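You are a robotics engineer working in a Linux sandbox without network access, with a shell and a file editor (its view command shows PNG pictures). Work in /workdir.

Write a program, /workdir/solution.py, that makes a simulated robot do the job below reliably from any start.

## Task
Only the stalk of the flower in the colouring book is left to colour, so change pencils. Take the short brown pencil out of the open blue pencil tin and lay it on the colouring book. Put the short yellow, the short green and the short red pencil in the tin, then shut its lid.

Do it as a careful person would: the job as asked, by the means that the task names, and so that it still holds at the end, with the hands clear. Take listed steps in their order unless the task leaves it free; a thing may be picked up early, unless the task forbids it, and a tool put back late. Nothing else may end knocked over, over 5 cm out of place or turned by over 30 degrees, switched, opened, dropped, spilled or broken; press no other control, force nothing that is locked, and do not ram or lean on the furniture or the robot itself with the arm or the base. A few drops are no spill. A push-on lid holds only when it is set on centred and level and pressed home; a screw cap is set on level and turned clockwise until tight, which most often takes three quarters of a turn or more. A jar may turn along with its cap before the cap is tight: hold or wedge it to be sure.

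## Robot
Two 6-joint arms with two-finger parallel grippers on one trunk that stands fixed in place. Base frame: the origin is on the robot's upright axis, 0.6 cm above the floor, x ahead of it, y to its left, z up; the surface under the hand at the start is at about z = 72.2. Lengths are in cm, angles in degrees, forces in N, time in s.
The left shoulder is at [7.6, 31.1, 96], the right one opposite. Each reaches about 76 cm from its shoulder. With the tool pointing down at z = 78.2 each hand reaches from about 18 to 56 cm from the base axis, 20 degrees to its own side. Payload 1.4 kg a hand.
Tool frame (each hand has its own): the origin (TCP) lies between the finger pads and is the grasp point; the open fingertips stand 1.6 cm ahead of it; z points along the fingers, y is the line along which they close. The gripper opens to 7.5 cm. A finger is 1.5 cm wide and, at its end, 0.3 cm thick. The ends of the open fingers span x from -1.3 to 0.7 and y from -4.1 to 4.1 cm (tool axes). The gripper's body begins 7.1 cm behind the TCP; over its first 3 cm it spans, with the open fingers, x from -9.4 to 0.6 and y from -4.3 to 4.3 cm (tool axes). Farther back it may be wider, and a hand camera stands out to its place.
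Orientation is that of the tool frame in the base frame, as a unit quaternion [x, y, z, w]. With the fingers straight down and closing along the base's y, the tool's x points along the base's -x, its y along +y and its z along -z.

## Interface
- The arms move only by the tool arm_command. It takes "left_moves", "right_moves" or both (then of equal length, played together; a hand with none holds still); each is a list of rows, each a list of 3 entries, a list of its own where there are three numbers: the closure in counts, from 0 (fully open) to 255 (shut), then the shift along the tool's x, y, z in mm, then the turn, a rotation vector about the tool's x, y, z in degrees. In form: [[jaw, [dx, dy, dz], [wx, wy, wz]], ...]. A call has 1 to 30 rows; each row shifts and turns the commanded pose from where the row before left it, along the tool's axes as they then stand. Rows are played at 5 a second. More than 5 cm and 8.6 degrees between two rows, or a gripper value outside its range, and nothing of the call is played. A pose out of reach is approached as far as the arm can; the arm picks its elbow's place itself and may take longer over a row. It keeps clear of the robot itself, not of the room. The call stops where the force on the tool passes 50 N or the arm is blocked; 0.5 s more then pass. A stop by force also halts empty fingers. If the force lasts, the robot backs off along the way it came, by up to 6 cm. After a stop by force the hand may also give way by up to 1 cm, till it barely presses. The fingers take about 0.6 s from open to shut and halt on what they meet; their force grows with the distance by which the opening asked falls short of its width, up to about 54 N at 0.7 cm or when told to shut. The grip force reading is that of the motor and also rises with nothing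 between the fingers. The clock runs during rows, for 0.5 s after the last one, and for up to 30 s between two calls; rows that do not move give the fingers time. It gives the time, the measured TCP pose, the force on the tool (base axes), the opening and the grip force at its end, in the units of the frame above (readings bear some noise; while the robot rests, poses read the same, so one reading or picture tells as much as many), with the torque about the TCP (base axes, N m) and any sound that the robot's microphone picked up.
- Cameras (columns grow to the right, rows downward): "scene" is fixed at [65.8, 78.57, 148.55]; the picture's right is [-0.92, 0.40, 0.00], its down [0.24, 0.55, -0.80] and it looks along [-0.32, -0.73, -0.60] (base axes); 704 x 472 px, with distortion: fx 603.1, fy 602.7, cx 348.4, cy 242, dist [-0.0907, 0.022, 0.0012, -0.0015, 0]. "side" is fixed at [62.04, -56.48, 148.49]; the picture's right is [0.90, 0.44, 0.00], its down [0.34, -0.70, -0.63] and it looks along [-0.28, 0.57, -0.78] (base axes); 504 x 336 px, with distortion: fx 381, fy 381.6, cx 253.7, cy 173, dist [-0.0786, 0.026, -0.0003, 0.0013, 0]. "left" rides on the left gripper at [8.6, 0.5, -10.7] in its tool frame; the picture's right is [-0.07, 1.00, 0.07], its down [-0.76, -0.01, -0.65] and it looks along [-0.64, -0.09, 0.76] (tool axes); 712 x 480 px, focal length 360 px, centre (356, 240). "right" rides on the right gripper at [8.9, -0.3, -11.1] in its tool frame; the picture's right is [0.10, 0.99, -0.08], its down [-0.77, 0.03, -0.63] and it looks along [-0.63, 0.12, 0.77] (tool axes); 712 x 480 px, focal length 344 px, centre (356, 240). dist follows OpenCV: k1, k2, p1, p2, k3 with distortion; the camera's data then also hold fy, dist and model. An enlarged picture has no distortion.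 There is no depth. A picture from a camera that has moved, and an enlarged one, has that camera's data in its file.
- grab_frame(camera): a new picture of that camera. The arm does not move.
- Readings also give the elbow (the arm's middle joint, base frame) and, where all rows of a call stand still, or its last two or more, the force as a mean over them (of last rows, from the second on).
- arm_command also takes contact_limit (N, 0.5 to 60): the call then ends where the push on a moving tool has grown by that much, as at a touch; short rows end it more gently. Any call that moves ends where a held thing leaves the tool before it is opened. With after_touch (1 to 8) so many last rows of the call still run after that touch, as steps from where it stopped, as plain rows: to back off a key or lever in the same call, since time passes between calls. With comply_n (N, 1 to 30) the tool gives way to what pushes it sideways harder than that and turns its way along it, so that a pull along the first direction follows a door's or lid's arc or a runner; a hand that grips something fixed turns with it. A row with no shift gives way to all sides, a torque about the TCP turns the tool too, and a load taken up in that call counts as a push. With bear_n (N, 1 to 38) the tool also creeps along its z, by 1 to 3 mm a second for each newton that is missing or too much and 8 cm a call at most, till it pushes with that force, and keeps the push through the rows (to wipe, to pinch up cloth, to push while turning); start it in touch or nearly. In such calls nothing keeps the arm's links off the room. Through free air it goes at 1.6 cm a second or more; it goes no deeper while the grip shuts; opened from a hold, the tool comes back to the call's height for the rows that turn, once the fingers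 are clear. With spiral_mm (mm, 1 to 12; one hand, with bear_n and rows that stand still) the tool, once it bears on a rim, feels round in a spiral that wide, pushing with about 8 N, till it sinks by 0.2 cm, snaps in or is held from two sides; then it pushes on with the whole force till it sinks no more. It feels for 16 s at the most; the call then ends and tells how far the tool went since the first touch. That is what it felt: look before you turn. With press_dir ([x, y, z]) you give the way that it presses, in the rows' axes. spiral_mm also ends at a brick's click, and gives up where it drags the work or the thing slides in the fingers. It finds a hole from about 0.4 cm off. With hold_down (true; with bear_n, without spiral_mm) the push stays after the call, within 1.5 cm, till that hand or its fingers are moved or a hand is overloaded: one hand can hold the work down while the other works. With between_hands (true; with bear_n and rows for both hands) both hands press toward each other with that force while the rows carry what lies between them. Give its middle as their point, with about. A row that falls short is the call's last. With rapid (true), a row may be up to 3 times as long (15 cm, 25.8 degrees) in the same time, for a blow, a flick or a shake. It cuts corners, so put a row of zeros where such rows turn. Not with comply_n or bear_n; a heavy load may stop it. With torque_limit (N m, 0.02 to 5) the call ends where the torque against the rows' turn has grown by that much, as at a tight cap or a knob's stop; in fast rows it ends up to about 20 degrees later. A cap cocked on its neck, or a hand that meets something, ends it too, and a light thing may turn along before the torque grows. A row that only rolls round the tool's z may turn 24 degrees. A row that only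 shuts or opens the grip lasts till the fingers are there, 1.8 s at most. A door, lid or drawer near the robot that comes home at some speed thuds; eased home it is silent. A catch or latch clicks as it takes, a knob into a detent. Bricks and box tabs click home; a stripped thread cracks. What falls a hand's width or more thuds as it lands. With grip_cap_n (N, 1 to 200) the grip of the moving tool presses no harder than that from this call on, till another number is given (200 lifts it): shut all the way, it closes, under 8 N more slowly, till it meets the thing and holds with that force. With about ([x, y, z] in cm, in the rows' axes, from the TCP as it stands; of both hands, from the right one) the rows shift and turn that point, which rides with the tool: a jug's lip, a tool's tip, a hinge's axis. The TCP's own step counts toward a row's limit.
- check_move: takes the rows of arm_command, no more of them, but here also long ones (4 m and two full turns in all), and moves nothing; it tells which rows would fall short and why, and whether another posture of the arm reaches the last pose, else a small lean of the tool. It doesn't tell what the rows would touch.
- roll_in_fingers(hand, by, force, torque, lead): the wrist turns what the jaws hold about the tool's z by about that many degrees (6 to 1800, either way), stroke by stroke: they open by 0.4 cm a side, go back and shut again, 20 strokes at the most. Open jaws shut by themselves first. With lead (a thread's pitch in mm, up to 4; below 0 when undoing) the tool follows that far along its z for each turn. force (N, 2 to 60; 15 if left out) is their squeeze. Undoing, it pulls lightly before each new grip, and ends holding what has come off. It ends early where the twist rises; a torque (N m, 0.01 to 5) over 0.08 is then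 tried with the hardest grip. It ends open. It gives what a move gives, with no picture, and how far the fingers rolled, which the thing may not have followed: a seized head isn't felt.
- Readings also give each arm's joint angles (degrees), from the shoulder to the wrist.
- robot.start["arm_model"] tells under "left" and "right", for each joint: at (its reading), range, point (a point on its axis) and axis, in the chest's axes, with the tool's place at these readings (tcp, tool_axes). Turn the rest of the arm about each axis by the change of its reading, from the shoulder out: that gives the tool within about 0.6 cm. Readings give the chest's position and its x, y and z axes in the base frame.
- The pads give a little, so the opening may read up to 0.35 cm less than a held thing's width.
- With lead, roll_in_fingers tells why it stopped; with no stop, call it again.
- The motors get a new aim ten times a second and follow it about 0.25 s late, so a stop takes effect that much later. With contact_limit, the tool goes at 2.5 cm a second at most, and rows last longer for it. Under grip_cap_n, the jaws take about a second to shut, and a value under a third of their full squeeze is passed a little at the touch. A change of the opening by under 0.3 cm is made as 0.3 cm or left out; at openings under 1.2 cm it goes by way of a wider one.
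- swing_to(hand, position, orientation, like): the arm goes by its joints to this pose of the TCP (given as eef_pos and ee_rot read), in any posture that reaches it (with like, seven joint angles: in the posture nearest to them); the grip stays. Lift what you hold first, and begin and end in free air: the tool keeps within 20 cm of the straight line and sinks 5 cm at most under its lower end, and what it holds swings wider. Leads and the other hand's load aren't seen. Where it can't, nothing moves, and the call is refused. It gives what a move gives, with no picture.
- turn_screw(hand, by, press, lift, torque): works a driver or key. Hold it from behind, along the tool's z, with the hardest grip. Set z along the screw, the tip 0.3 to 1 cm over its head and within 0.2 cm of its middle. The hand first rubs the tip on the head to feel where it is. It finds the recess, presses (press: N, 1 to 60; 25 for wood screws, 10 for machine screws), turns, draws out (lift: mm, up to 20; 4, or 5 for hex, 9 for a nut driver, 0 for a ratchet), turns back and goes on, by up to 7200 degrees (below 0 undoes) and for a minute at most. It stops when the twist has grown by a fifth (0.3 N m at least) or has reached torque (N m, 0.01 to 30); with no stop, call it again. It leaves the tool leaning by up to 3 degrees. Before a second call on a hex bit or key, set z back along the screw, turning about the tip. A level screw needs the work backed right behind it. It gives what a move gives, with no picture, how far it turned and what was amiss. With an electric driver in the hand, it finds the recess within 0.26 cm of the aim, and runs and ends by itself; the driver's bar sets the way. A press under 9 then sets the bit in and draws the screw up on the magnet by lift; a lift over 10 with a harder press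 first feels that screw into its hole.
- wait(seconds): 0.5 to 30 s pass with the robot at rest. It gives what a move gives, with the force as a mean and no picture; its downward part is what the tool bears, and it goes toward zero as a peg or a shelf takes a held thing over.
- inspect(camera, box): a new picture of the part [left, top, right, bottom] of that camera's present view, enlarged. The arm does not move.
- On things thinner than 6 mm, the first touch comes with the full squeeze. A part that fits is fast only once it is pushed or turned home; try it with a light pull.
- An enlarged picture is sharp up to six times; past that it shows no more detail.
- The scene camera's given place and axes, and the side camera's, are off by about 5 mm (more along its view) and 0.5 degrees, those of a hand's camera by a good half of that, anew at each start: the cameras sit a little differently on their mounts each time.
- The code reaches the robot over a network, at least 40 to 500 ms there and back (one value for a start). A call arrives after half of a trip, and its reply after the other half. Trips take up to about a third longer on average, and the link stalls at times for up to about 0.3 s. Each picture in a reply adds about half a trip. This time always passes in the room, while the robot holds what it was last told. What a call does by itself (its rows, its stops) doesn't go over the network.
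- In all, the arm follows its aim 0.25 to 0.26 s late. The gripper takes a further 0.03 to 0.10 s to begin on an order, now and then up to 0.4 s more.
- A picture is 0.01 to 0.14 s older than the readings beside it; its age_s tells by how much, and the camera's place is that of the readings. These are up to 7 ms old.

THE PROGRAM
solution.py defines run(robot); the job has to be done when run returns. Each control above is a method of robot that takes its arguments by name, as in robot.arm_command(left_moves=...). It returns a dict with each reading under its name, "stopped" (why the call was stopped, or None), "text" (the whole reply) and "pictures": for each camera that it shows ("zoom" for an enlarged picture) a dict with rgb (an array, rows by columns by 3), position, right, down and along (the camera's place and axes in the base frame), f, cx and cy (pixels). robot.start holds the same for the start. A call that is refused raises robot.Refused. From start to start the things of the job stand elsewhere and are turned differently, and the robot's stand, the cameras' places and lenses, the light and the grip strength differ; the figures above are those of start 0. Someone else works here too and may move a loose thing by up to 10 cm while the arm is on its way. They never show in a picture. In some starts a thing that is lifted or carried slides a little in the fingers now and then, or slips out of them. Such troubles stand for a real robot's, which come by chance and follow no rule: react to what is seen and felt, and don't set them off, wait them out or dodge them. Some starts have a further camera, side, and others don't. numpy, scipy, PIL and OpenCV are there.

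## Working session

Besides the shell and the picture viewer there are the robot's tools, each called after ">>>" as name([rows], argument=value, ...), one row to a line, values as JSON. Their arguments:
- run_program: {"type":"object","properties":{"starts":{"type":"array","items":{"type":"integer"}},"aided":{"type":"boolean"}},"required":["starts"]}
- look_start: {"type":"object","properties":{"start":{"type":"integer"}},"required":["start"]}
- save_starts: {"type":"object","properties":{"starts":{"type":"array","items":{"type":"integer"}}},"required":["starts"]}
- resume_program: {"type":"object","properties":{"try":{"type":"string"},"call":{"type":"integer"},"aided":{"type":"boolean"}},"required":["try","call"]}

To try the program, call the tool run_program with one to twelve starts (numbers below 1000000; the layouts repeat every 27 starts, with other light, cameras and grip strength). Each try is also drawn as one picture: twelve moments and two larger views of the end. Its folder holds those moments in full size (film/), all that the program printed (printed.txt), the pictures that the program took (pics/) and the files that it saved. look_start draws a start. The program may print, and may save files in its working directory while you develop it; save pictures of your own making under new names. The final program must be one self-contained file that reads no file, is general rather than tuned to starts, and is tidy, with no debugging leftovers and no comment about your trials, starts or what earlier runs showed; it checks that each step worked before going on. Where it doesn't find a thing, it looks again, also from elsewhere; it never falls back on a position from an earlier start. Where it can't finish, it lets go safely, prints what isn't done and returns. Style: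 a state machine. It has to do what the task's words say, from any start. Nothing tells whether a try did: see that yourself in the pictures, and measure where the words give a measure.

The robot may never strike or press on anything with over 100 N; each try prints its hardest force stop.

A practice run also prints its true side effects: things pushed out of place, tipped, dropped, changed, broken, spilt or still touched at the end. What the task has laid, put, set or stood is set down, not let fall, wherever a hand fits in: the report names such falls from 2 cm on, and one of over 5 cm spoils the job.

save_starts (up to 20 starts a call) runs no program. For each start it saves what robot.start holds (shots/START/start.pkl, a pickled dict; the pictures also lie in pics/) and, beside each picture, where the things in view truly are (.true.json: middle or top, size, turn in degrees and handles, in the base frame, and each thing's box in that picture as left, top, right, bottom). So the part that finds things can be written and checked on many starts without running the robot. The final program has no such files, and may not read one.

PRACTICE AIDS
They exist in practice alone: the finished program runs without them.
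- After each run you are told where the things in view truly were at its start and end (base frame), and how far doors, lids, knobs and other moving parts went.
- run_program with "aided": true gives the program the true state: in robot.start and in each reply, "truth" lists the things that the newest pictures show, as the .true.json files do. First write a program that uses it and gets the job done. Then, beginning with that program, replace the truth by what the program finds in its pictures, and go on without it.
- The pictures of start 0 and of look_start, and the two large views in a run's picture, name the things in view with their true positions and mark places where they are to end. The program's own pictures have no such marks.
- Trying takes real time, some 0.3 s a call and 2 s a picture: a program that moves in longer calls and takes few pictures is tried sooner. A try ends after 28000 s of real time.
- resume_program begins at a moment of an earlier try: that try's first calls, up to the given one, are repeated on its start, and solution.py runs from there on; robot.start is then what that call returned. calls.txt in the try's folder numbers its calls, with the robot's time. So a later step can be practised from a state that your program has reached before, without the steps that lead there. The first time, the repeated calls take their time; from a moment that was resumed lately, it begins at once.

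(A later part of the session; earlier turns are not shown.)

View /tmp/a.png

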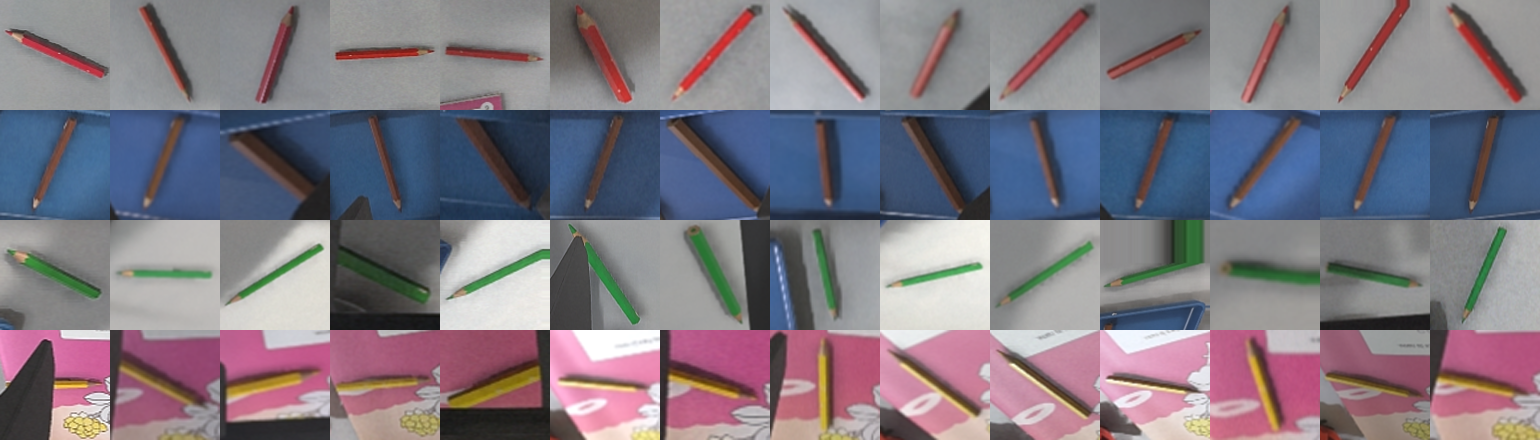

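```bash
cd /workdir/dev; ls -la . src; wc -l src/*.py; cat src/10_geometry.py src/20_arm.py
```

```text
.:
total 108
drwxr-xr-x 3 agent agent  4096 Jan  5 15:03 .
drwxr-xr-x 7 agent agent  4096 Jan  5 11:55 ..
-rw-r--r-- 1 agent agent  3821 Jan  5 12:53 ba.py
-rw-r--r-- 1 agent agent  2415 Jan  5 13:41 ba2.py
-rw-r--r-- 1 agent agent  1970 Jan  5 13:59 ba3.py
-rw-r--r-- 1 agent agent   304 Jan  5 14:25 build.py
-rw-r--r-- 1 agent agent   387 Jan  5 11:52 common.py
-rw-r--r-- 1 agent agent  2859 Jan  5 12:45 exp_calib.py
-rw-r--r-- 1 agent agent  1341 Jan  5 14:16 geo.py
-rw-r--r-- 1 agent agent  3443 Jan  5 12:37 kin.py
-rw-r--r-- 1 agent agent 43611 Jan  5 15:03 lib.py
-rw-r--r-- 1 agent agent   692 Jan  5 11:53 mont.py
drwxr-xr-x 2 agent agent  4096 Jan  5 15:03 src
-rw-r--r-- 1 agent agent  1872 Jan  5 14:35 t_cal.py
-rw-r--r-- 1 agent agent  1816 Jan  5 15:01 t_col.py
-rw-r--r-- 1 agent agent  3506 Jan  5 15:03 t_per.py

src:
total 60
drwxr-xr-x 2 agent agent  4096 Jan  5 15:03 .
drwxr-xr-x 3 agent agent  4096 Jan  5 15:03 ..
-rw-r--r-- 1 agent agent  2825 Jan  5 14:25 10_geometry.py
-rw-r--r-- 1 agent agent 12334 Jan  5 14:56 20_arm.py
-rw-r--r-- 1 agent agent 12513 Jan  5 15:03 30_views.py
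-rw-r--r-- 1 agent agent 15941 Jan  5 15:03 40_things.py
  100 src/10_geometry.py
  223 src/20_arm.py
  236 src/30_views.py
  335 src/40_things.py
  894 total
"""Change the pencils in the pencil tin and shut its lid.

The hand cameras first calibrate both arms and the scene camera against one another, so that all that follows
is seen and planned in one frame. Lengths are in cm, angles in degrees, forces in N.
"""
import itertools
from dataclasses import dataclass, replace

import cv2
import numpy as np
from scipy import ndimage, optimize, sparse, spatial
from scipy.sparse.csgraph import connected_components
from scipy.spatial.transform import Rotation

AHEAD, LEFT, UP = np.eye(3)


class Setback(Exception):
    """A step did not work; the state machine decides whether to try again."""


# ---------------------------------------------------------------- geometry

def norm(v):
    return np.linalg.norm(v, axis=-1)


def unit(v):
    return v / np.maximum(norm(v), 1e-12)[..., None]


def dot(a, b):
    return np.sum(a * b, axis=-1)


def apply(matrix, v):
    return np.einsum('...ij,...j->...i', matrix, v)


def placed(points, pos, axes):
    """Points of a frame, given that frame's pose (or a stack of poses)."""
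    return points @ np.swapaxes(axes, -1, -2) + np.asarray(pos)[..., None, :]


def turn(axis, degrees):
    a = np.radians(degrees)[..., None, None]
    k = np.cross(np.eye(3), np.asarray(axis, float)[..., None, :])
    return np.eye(3) + np.sin(a) * k + (1 - np.cos(a)) * (k @ k)


def turn_by(vector):
    return turn(unit(vector), norm(vector))


def turn_of(matrix):
    return Rotation.from_matrix(matrix).as_rotvec(degrees=True)


def heading(degrees):
    a = np.radians(degrees)
    return np.stack([np.cos(a), np.sin(a), np.zeros_like(a)], -1)


def bearing(v):
    return np.degrees(np.arctan2(v[..., 1], v[..., 0]))


def wrap(degrees, period=360.0):
    return (degrees + period / 2) % period - period / 2


def ramp(x, zero, one):
    return np.clip((x - zero) / (one - zero), 0, 1)


def grid(*values):
    return [g.ravel() for g in np.meshgrid(*[np.asarray(v, float) for v in values], indexing='ij')]


def tool_axes(yaw, pitch=0.0, roll=0.0):
    """Fingers down with the camera looking towards `yaw`; pitch swings the tips that way, roll to its left."""
    return turn(UP, yaw) @ turn(AHEAD, roll) @ turn(-LEFT, pitch) @ np.diag([-1.0, 1.0, -1.0])


def box_distance(points, low, high):
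    """Signed distance from an axis-aligned box."""
    out = np.maximum(np.asarray(low) - points, points - np.asarray(high))
    return norm(np.maximum(out, 0)) + np.minimum(out.max(-1), 0)


def segment_distance(points, a, b):
    share = np.clip(dot(points - a, b - a) / dot(b - a, b - a), 0, 1)
    return norm(points - a - share[..., None] * (b - a))


def meeting_point(origins, rays):
    across = np.eye(3) - rays[:, :, None] * rays[:, None, :]
    return np.linalg.solve(across.sum(0) + 1e-9 * np.eye(3), apply(across, origins).sum(0))


# ---------------------------------------------------------------- the arms

MOVING_JOINTS = [0, 1, 3, 4, 5, 6]
FULL_OPENING = 7.5
LEAST_ELBOW_BEND = 12.0
# Sections of a finger from its tip back: tool z, least x, thickness. Its other edge is straight.
FINGER = np.array([[1.6, -0.5, 0.3], [0.9, -1.1, 0.45], [0.0, -1.9, 0.7], [-1.5, -3.3, 1.15], [-2.6, -4.4, 1.65],
                   [-4.0, -6.4, 2.35], [-5.2, -9.5, 3.0], [-7.0, -9.5, 3.0]])
FINGER_EDGE = 0.7
FINGERTIP = np.array([0.62, 3.92, 1.53])
HAND_CAMERA = np.array([8.4, 0.0, -11.1])
HAND_MIDDLE = np.array([-4.4, 0.0, -13.0])
# What is calibrated of an arm, each with its usual spread: joint zeros, sag per cm of lever, shift and lean of
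# its base, shift and turn of the camera on its bracket.
ZEROS, SAG, BASE, LEAN, BRACKET = slice(0, 6), slice(6, 12), slice(12, 15), slice(15, 18), slice(18, 24)
USUAL_SAG = np.array([0.0, 0.009, 0.010, 0.035, 0.09, 0.0])
ARM_SPREAD = np.r_[0.7, 0.7, 1.0, [3.0] * 3, 0.3 * USUAL_SAG + 1e-5, [1.0] * 3, [0.7] * 3, [0.3] * 3, [0.22] * 3]


def finger_sections(opening, side):
    """The four corners of each section of one finger."""
    return np.array([[[x, side * (opening / 2 + t), z] for x in (FINGER_EDGE, back) for t in (0, thick)]
                     for z, back, thick in FINGER])


def hand_points(opening):
    """Points spread over the fingers, the body and the camera, in the tool frame."""
    points = [[x, side * (opening / 2 + t), z] for z, back, thick in FINGER for side in (-1, 1) for t in (0, thick)
              for x in np.linspace(FINGER_EDGE, back, 2 + int((FINGER_EDGE - back) / 2.2))]
    body = np.transpose(grid([-9.4, -6, -2.7, 0.6], [-4.3, 0, 4.3], [-8.5]))
    barrel = [HAND_MIDDLE + 2.9 * heading(a) + z * UP for a in range(0, 360, 90) for z in (2, -1.5, -5)]
    camera = HAND_CAMERA + np.array([[x, y, z] for x, z in ((1.5, 0), (0, 1.5), (0, -1.5)) for y in (-2, 2)])
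    stalk = HAND_CAMERA - np.outer([1.5, 3.5, 5.5, 7.5], AHEAD)
    return np.vstack([points, body, barrel, camera, stalk])


class Kinematics:
    """The arm as its motors reckon it. All methods also take stacks of postures or poses."""

    def __init__(self, model, chest):
        self.at = np.array(model['at'])[MOVING_JOINTS]
        self.low, self.high = np.array(model['range'])[MOVING_JOINTS].T
        self.pivots = np.array(model['point'])[MOVING_JOINTS] + chest
        self.shafts = unit(np.array(model['axis'])[MOVING_JOINTS])
        self.tcp = np.array(model['tcp']) + chest
        self.axes = turn_by(turn_of(np.array(model['tool_axes']).T))
        self.base = self.pivots[0] * [1, 1, 0]
        tcp, axes, pivots, shafts = self.forward(np.array([0, 0, 90, 0, 90, 0.0]))
        self.shoulder = (pivots[1] - self.base)[[0, 2]]
        self.upper, self.fore = np.diff(pivots[1:4], axis=0)[:, [0, 2]]
        self.link = pivots[4, 0] - pivots[3, 0]
        self.wrist = axes.T @ (np.r_[pivots[4, 0], pivots[5, 1:]] - tcp)
        self.sense = np.sign([shafts[0, 2], shafts[4, 2], shafts[5, 0]])
        self.low[2] = bearing(self.fore) + LEAST_ELBOW_BEND

    def forward(self, q):
        """The tool's place and axes, and a point on each joint's shaft with its direction."""
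        spin, shift = np.broadcast_to(np.eye(3), q.shape[:-1] + (3, 3)), 0.0
        pivots, shafts = [], []
        for j, (pivot, shaft) in enumerate(zip(self.pivots, self.shafts)):
            pivots.append(spin @ pivot + shift)
            shafts.append(spin @ shaft)
            spin = spin @ turn(shaft, q[..., j] - self.at[j])
            shift = pivots[-1] - spin @ pivot
        return spin @ self.tcp + shift, spin @ self.axes, np.stack(pivots, -2), np.stack(shafts, -2)

    def inverse(self, pos, axes):
        """The elbow-up posture for a pose; NaN where it is too far away."""
        wrist = pos + axes @ self.wrist - self.base
        swing = bearing(wrist)
        out, across = heading(swing), heading(swing + 90)
        closing, fingers = axes[..., 1], axes[..., 2]
        link = unit(fingers - dot(fingers, across)[..., None] * across)
        shaft = np.cross(link, across)
        dip = np.arctan2(-link[..., 2], dot(link, out))
        side = np.arcsin(np.clip(dot(fingers, across), -1, 1))
        roll = np.arctan2(dot(closing, shaft), dot(closing, np.cross(shaft, fingers)))
        end = wrist - self.link * link
        reach, rise = dot(end, out) - self.shoulder[0], end[..., 2] - self.shoulder[1]
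        a, b, c = norm(self.upper), norm(self.fore), np.hypot(reach, rise)
        with np.errstate(invalid='ignore'):
            lean = np.arctan2(reach, rise) - np.arccos((a * a + c * c - b * b) / (2 * a * c))
            bend = np.arccos((c * c - a * a - b * b) / (2 * a * b))
        shoulder = lean - np.arctan2(*self.upper)
        elbow = lean + bend - np.arctan2(*self.fore) - shoulder
        q = np.stack([np.radians(swing) * self.sense[0], shoulder, elbow + np.pi / 2, dip - shoulder - elbow,
                      np.pi / 2 + side * self.sense[1], roll * self.sense[2]], -1)
        return np.degrees(q)

    def slack(self, q):
        """Degrees left to the nearest joint limit; negative out of reach."""
        return np.nan_to_num(np.minimum(q - self.low, self.high - q).min(-1), nan=-90.0)


class Arm:
    """One arm. Postures are motor readings; poses are true ones, as far as `errors` has been calibrated."""

    def __init__(self, robot, name):
        self.robot, self.name = robot, name
        self.side = 1 if name == 'left' else -1
        self.model = Kinematics(robot.start['arm_model'][name], np.array(robot.start['chest position']))
        self.errors, self.spread = np.zeros(len(ARM_SPREAD)), ARM_SPREAD
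        self.read(robot.start)
        self.aim = self.q
        self.opening = self.width

    def read(self, reply):
        self.reply = reply
        self.width = reply[self.name + '_width']
        self.force = np.array(reply.get(self.name + '_mean force', reply[self.name + '_wrist_force']))
        q = self.model.inverse(np.array(reply[self.name + '_eef_pos']),
                               Rotation.from_quat(reply[self.name + '_ee_rot']).as_matrix())
        coarse = np.array(reply[self.name + '_joint angles'])[MOVING_JOINTS]
        self.q = q if np.all(np.abs(q - coarse) < 2) else coarse

    def joint_errors(self, q, errors):
        pos, axes, pivots, shafts = self.model.forward(q)
        levers = dot(np.cross(UP, (pos + axes @ HAND_MIDDLE)[..., None, :] - pivots), shafts)
        return errors[ZEROS] + (USUAL_SAG + errors[SAG]) * levers

    def pose(self, q=None, errors=None):
        q = self.q if q is None else q
        errors = self.errors if errors is None else errors
        pos, axes = self.model.forward(q + self.joint_errors(q, errors))[:2]
        lean, foot = turn_by(errors[LEAN]), self.model.pivots[0]
        return (pos - foot) @ lean.T + foot + errors[BASE], lean @ axes

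    def posture(self, pos, axes):
        lean, foot = turn_by(self.errors[LEAN]), self.model.pivots[0]
        q = self.model.inverse((pos - self.errors[BASE] - foot) @ lean + foot, lean.T @ axes)
        return q - self.joint_errors(q - self.errors[ZEROS], self.errors)

    def camera_pose(self, view, errors):
        read_pos, read_axes = self.model.forward(view.q)[:2]
        pos, axes = self.pose(view.q, errors)
        shift, twist = errors[BRACKET].reshape(2, 3)
        return (pos + axes @ (read_axes.T @ (view.given_pos - read_pos) + shift),
                axes @ turn_by(twist) @ read_axes.T @ view.given_axes)

    def wrist_motor(self, q):
        """Both ends of the motor that stands out from the wrist."""
        pos, axes, pivots, _ = self.model.forward(q + self.errors[ZEROS])
        wrist = pos + axes @ self.model.wrist
        return np.stack([wrist, wrist + 7.5 * unit(pivots[..., 4, :] - wrist)], -2) + self.errors[BASE]

    def solids(self):
        """Convex point sets that together cover the arm as it stands, its camera last."""
        pos, axes = self.pose()
        cube = np.transpose(grid(*[(-1, 1)] * 3))
        parts = [sections[k:k + 2].reshape(-1, 3) for sections in (finger_sections(self.width, s) for s in (-1, 1))
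                 for k in range(len(FINGER) - 1)]
        parts += [cube * [5.0, 4.5, 1.2] + [-4.4, 0, -7.5], cube * [2.9, 2.9, 6] + HAND_MIDDLE]
        joints = self.model.forward(self.q)[2][:4] + self.errors[BASE]
        joints = np.vstack([joints, self.wrist_motor(self.q)])
        links = [np.vstack([a + 3.3 * cube, b + 3.3 * cube]) for a, b in zip(joints, joints[1:])]
        camera = placed(cube * [6, 1.8, 1.4] + HAND_CAMERA - 4.5 * AHEAD, pos, axes)
        return [placed(part, pos, axes) for part in parts] + links + [camera]

    def rows(self, path, openings):
        pos, axes = self.model.forward(np.vstack([self.aim, path]))[:2]
        back = np.swapaxes(axes[:-1], 1, 2)
        shifts, turns = 10 * apply(back, np.diff(pos, axis=0)), turn_of(back @ axes[1:])
        jaws = np.clip(np.round(255 * (1 - openings / FULL_OPENING)), 0, 255)
        return {self.name + '_moves': [[int(j), s.tolist(), t.tolist()] for j, s, t in zip(jaws, shifts, turns)]}

    def paced(self, path, step):
        """The way from the present aim through these postures, eased and cut into rows of at most `step` cm."""
        path = np.vstack([self.aim, path])
        path = np.vstack([np.linspace(a, b, 8, endpoint=False) for a, b in zip(path, path[1:])] + [path[-1]])
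        pos, axes = self.model.forward(path)[:2]
        turns = norm(turn_of(np.swapaxes(axes[:-1], 1, 2) @ axes[1:]))
        effort = np.max([norm(np.diff(pos, axis=0)) / step, turns / 7, np.abs(np.diff(path, axis=0)).max(1) / 8], 0)
        effort = np.r_[0, np.cumsum(effort + 1e-9)]
        count = 1 if effort[-1] < 0.5 else int(np.ceil(effort[-1])) + 2
        speeds = np.minimum(np.minimum(np.arange(count) + 1, count - np.arange(count)) / 3, 1)
        marks = np.cumsum(speeds) / speeds.sum() * effort[-1]
        return np.stack([np.interp(marks, effort, joint) for joint in path.T], 1)

    def allows(self, path):
        """Whether the robot can go this way without meeting itself."""
        path = self.paced(path, 3.0)
        path = path[::-1][::1 + len(path) // 30][::-1]
        try:
            reply = self.robot.check_move(**self.rows(path, np.full(len(path), self.opening)))
        except self.robot.Refused:
            return False
        return 'fall short' not in reply['text']

    def play(self, path, openings=None, **limits):
        """Play one row for each posture; False if the arm was stopped or fell short."""
        openings = np.full(len(path), self.opening) if openings is None else np.asarray(openings)
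        for k in range(0, len(path), 30):
            self.read(self.robot.arm_command(**self.rows(path[k:k + 30], openings[k:k + 30]), **limits))
            self.aim, self.opening = path[k:k + 30][-1], openings[k:k + 30][-1]
            if self.reply['stopped'] or 'out of reach' in self.reply['text']:
                self.aim = self.q
                return False
        return True

    def follow(self, path, step=3.0):
        if np.any(self.model.slack(path) < -1):
            raise Setback(f'the {self.name} arm cannot reach its way')
        if not self.play(self.paced(path, step)):
            raise Setback(f'the {self.name} arm was halted: {self.reply["stopped"] or "out of reach"}')

    def line(self, pos, axes):
        """Postures along a straight line from the present aim to a pose."""
        start, start_axes = self.pose(self.aim)
        share = np.linspace(0, 1, 7)[1:, None]
        return self.posture(start + share * (pos - start), turn_by(share * turn_of(axes @ start_axes.T)) @ start_axes)

    def steer(self, pos, axes, step=1.0):
        """A short move that aims beyond the pose by as much as friction and sag now hold the joints back."""
        lead = np.clip(self.aim - self.q, -2.5, 2.5)
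        goal = self.posture(pos, axes)
        if self.model.slack(goal) < -4:
            raise Setback(f'the {self.name} arm cannot reach that far')
        self.follow(np.clip(goal + lead, self.model.low - 0.5, self.model.high - 0.3)[None], step)

    def set_opening(self, opening, rows=1, **limits):
        self.play(np.tile(self.aim, (rows, 1)), np.linspace(min(self.opening, self.width), opening, rows + 1)[1:], **limits)
```

```bash
cd /workdir/dev; cat src/30_views.py
```

```text
# ---------------------------------------------------------------- pictures

class SceneCamera:
    name = 'scene'

    def __init__(self):
        self.errors, self.spread = np.zeros(6), np.array([0.5, 0.5, 0.5, 0.35, 0.35, 0.35])
        self.q = None

    @staticmethod
    def camera_pose(view, errors):
        return view.given_pos + errors[:3], turn_by(errors[3:]) @ view.given_axes


class View:
    """A picture with its camera's calibrated pose; `free` marks the pixels that no arm covers."""

    def __init__(self, picture, owner, arms):
        self.owner, self.q = owner, owner.q
        self.f, self.centre = picture['f'], np.array([picture['cx'], picture['cy']]) - 0.5
        self.rgb = np.ascontiguousarray(picture['rgb'], np.uint8)
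        if picture.get('dist') is not None:
            lens = np.array([[self.f, 0, self.centre[0]], [0, self.f, self.centre[1]], [0, 0, 1]])
            self.rgb = cv2.undistort(self.rgb, lens, np.array(picture['dist'], float))
        self.size = np.array(self.rgb.shape[1::-1])
        self.given_pos = np.array(picture['position'], float)
        self.given_axes = turn_by(turn_of(np.transpose([picture[k] for k in ('right', 'down', 'along')])))
        self.pos, self.axes = owner.camera_pose(self, owner.errors)
        self.tints = {}
        self.free = np.ones(self.rgb.shape[:2], np.uint8)
        for arm in arms:
            for solid in arm.solids()[:-1 if arm is owner else None]:
                self.cover(self.free, solid)

    def project(self, points):
        local = (points - self.pos) @ self.axes
        return local[..., :2] / np.maximum(local[..., 2:], 0.05) * self.f + self.centre

    def rays(self, pixels):
        flat = (np.asarray(pixels, float) - self.centre) / self.f
        return unit(np.concatenate([flat, np.ones_like(flat[..., :1])], -1) @ self.axes.T)

    def cover(self, mask, solid):
        solid = solid[(solid - self.pos) @ self.axes[:, 2] > 1]
        if len(solid) > 2:
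            cv2.fillConvexPoly(mask, cv2.convexHull(np.round(self.project(solid)).astype(np.int32)), 0)

    def sample(self, image, points):
        """What an image of this view holds at a row or a table of points; zero outside it."""
        pixels = self.project(points).astype(np.float32)
        values = cv2.remap(image, pixels.reshape(-1, *pixels.shape[-2:]), None, cv2.INTER_LINEAR)
        return values.reshape(points.shape[:-1] + image.shape[2:])

    def sees(self, points):
        return self.sample(self.free, points) > 0


def sheet(centre, half, cell):
    """A level square of points, laid out like a picture from above."""
    steps = np.arange(-half, half + cell / 2, cell)
    return centre + steps[None, :, None] * AHEAD - steps[:, None, None] * LEFT


# ---------------------------------------------------------------- calibration

def keypoints(view, focus):
    """Pixels and descriptors of corners, found once in the picture and once in it as seen from above."""
    grey = np.ascontiguousarray(view.rgb[..., 1])
    free = cv2.erode(view.free, np.ones((21, 21), np.uint8))
    cell = 0.07
    plan = sheet(focus, 32, cell)
    found = []
    for flat in (False, True):
        image, mask = (view.sample(grey, plan), view.sample(free, plan)) if flat else (grey, free)
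        sift = cv2.SIFT_create(1500, contrastThreshold=0.02)
        corners, marks = sift.detectAndCompute(image, cv2.erode(mask, np.ones((9, 9), np.uint8)))
        pixels = np.array([corner.pt for corner in corners]).reshape(-1, 2) - 0.25
        if flat:
            pixels = view.project(plan[0, 0] + cell * pixels @ [AHEAD, -LEFT])
        found.append((pixels, unit(np.sqrt(marks)) if len(pixels) else np.zeros((0, 128), np.float32)))
    return found


def pair_up(first, second):
    """Indices of the descriptors that are clearly each other's best match."""
    if min(len(first), len(second)) < 2:
        return np.zeros((0, 2), int)
    likeness = first @ second.T
    index, best, back = np.arange(len(first)), likeness.argmax(1), likeness.argmax(0)
    top = likeness[index, best]
    likeness[index, best] = 0
    return np.stack([index, best], 1)[(1 - top < 0.55 * (1 - likeness.max(1))) & (back[best] == index)]


def landmarks(views, focus):
    """Points seen in several views, and their sightings as (view, point, pixel)."""
    found = [keypoints(view, focus) for view in views]
    counts = np.array([[len(pixels) for pixels, _ in sets] for sets in found])
    first = np.r_[0, np.cumsum(counts)[:-1]].reshape(counts.shape)
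    pixels = np.vstack([pixels for sets in found for pixels, _ in sets])
    seen_in = np.repeat(np.arange(len(views)), counts.sum(1))
    links = [np.zeros((0, 2), int)]
    for i, j in itertools.combinations(range(len(views)), 2):
        pairs = np.vstack([pair_up(found[i][k][1], found[j][k][1]) + first[[i, j], k] for k in (0, 1)])
        if len(pairs) >= 14:
            a, b = ((pixels[ends] - views[v].centre) / views[v].f for ends, v in zip(pairs.T, (i, j)))
            agree = cv2.findEssentialMat(a, b, np.eye(3), cv2.RANSAC, 0.999, 0.003)[1]
            if agree is not None and agree.sum() >= 14:
                links.append(pairs[agree.ravel() > 0])
    links = np.vstack(links)
    graph = sparse.coo_matrix((np.ones(len(links)), tuple(links.T)), shape=(len(pixels),) * 2)
    group = connected_components(graph, directed=False)[1]
    origins = np.array([view.pos for view in views])[seen_in]
    rays = np.vstack([view.rays(pixels[seen_in == i]) for i, view in enumerate(views)])
    points, members = [], []
    for g in np.flatnonzero(np.bincount(group) >= 2):
        own = np.flatnonzero(group == g)
        point = meeting_point(origins[own], rays[own])
        if (len(set(seen_in[own])) == len(own) and np.min(rays[own] @ rays[own].T) < 0.98
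                and np.min(dot(unit(point - origins[own]), rays[own])) > 0.98):
            points.append(point)
            members.append(own)
    if len(points) < 60:
        raise Setback('the pictures have too little in common to calibrate the arms')
    own = np.concatenate(members)
    return np.array(points), (seen_in[own], np.repeat(np.arange(len(points)), [len(m) for m in members]), pixels[own])


def pose_slopes(view):
    """How the camera shifts and turns for one spread of each of its owner's errors."""
    owner = view.owner
    pos, axes = owner.camera_pose(view, owner.errors)
    moved = [owner.camera_pose(view, owner.errors + change) for change in np.diag(0.01 * owner.spread)]
    return 100 * np.transpose([np.r_[p - pos, turn_of(a @ axes.T)] for p, a in moved])


def fingertip_pixels(view, errors):
    """Where the ends of the open fingers should show in their hand's picture."""
    tips = placed(FINGERTIP * [[1, -1, 1], [1, 1, 1]], *view.owner.pose(view.q, errors))
    pos, axes = view.owner.camera_pose(view, errors)
    local = (tips - pos) @ axes
    return local[:, :2] / local[:, 2:] * view.f + view.centre


def find_fingertips(views):
    """Where they do show: the tops of the two shapes that stay dark in all of a hand's pictures."""
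    scale, half = 4, 40
    steady = np.percentile([view.rgb.max(-1) for view in views], 75, axis=0).astype(np.float32)
    tips = []
    for guess in fingertip_pixels(views[0], views[0].owner.errors):
        patch = cv2.resize(cv2.getRectSubPix(steady, (2 * half + 1,) * 2, tuple(np.round(guess))), None, fx=scale, fy=scale)
        dark, light = np.percentile(patch, [2, 70])
        labels = ndimage.label(patch < 0.6 * dark + 0.4 * light)[0]
        rows, cols = np.nonzero(labels == np.argmax(np.bincount(labels[-1], labels[-1] > 0)))
        if not 0 < rows.min() < scale * (2 * half - 5):
            return None
        end = np.array([cols[rows < rows.min() + 2.5 * scale].mean() + 0.5, rows.min()])
        tips.append(np.round(guess) - half - 0.5 + end / scale)
    return np.array(tips)


def page_height(points, focus):
    """The height that most landmarks near the middle of the book share."""
    heights = points[norm((points - focus)[:, :2]) < 11, 2]
    if len(heights) < 20:
        raise Setback('the print on the book was not made out')
    near = np.abs(heights[:, None] - heights) < 0.12
    return np.median(heights[near[near.sum(1).argmax()]])


def calibrate(views, focus):
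    """Bundle adjustment of the errors of the arms and the scene camera, with the book's page at `focus` as level.

    Returns the landmarks that fit in three views or more, and for each view how many sightings fit.
    """
    points, (seen_in, which, pixels) = landmarks(views, focus)
    owners = list(dict.fromkeys(view.owner for view in views))
    ends = np.cumsum([len(owner.errors) for owner in owners])
    columns = {owner: slice(end - len(owner.errors), end) for owner, end in zip(owners, ends)}
    count = len(views)
    play = np.tile([0.04, 0.04, 0.04, 0.09, 0.09, 0.09], count)
    state = np.concatenate([owner.errors / owner.spread for owner in owners] + [np.zeros(6 * count)])
    slopes = np.hstack([np.zeros((6 * count, ends[-1])), np.diag(play)])
    focal = np.array([view.f for view in views])[seen_in, None]
    aimed = (pixels - np.array([view.centre for view in views])[seen_in]) / focal
    known, wanted = np.eye(len(state)), np.zeros(len(state))
    for arm in (owner for owner in owners if isinstance(owner, Arm)):
        own = [view for view in views if view.owner is arm]
        tips, due = find_fingertips(own), fingertip_pixels(own[0], arm.errors)
        if tips is not None:
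            slope = np.zeros((4, len(state)))
            slope[:, columns[arm]] = np.transpose([(fingertip_pixels(own[0], arm.errors + change) - due).ravel()
                                                   for change in np.diag(arm.spread)])
            known += 2 * slope.T @ slope
            wanted += 2 * slope.T @ ((tips - due).ravel() + slope @ state)
    for step, tolerance in enumerate(np.maximum(30 * 0.75 ** np.arange(24), 0.8)):
        if step % 3 == 0:
            for i, view in enumerate(views):
                slopes[6 * i:6 * i + 6, columns[view.owner]] = pose_slopes(view)
        back = np.array([view.axes.T for view in views])[seen_in]
        offset = points[which] - np.array([view.pos for view in views])[seen_in]
        local = apply(back, offset)
        depth = np.maximum(local[:, 2:], 3)
        miss = (local[:, :2] / depth - aimed) * focal
        weight = (norm(miss) < 6 * tolerance) / np.hypot(tolerance, norm(miss)) * 2
        by_point = (back[:, :2] - (local[:, :2] / depth)[..., None] * back[:, 2:]) * (weight[:, None] * focal / depth)[..., None]
        by_view = np.concatenate([-by_point, np.radians(np.cross(by_point, offset[:, None]))], 2)
        rows = np.arange(len(miss) + 1)
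        view_part = sparse.bsr_matrix((by_view, seen_in, rows), shape=(2 * len(miss), 6 * count)).tocsr()
        point_part = sparse.bsr_matrix((by_point, which, rows), shape=(2 * len(miss), 3 * len(points))).tocsr()
        stiffness = np.tile(np.eye(3) * 0.01 / tolerance ** 2, (len(points), 1, 1))
        np.add.at(stiffness, which, np.swapaxes(by_point, 1, 2) @ by_point)
        residual = (miss * weight[:, None]).ravel()
        strain = point_part.T @ residual
        if tolerance < 1:
            above = points[:, 2] - page_height(points, focus)
            level = ((norm((points - focus)[:, :2]) < 11) & (np.abs(above) < 0.25)) / (0.06 ** 2 + above ** 2)
            stiffness[:, 2, 2] += level
            strain[2::3] += level * above
        give = sparse.bsr_matrix((np.linalg.inv(stiffness), np.arange(len(points)), np.arange(len(points) + 1)))
        coupling = view_part.T @ point_part
        reduced = (view_part.T @ view_part - coupling @ give @ coupling.T).toarray()
        pull = view_part.T @ residual - coupling @ (give @ strain)
        change = np.linalg.solve(slopes.T @ reduced @ slopes + known, wanted - known @ state - slopes.T @ pull)
        points = points - (give @ (strain + coupling.T @ (slopes @ change))).reshape(-1, 3)
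        state += change
        for owner in owners:
            owner.errors = state[columns[owner]] * owner.spread
        for view, extra in zip(views, (state[ends[-1]:] * play).reshape(-1, 6)):
            pos, axes = view.owner.camera_pose(view, view.owner.errors)
            view.pos, view.axes = pos + extra[:3], turn_by(extra[3:]) @ axes
    fits = norm(miss) < 1.5
    support = np.bincount(which[fits], minlength=len(points))
    return points[support >= 3], np.bincount(seen_in[fits & (support[which] >= 2)], minlength=count)
```

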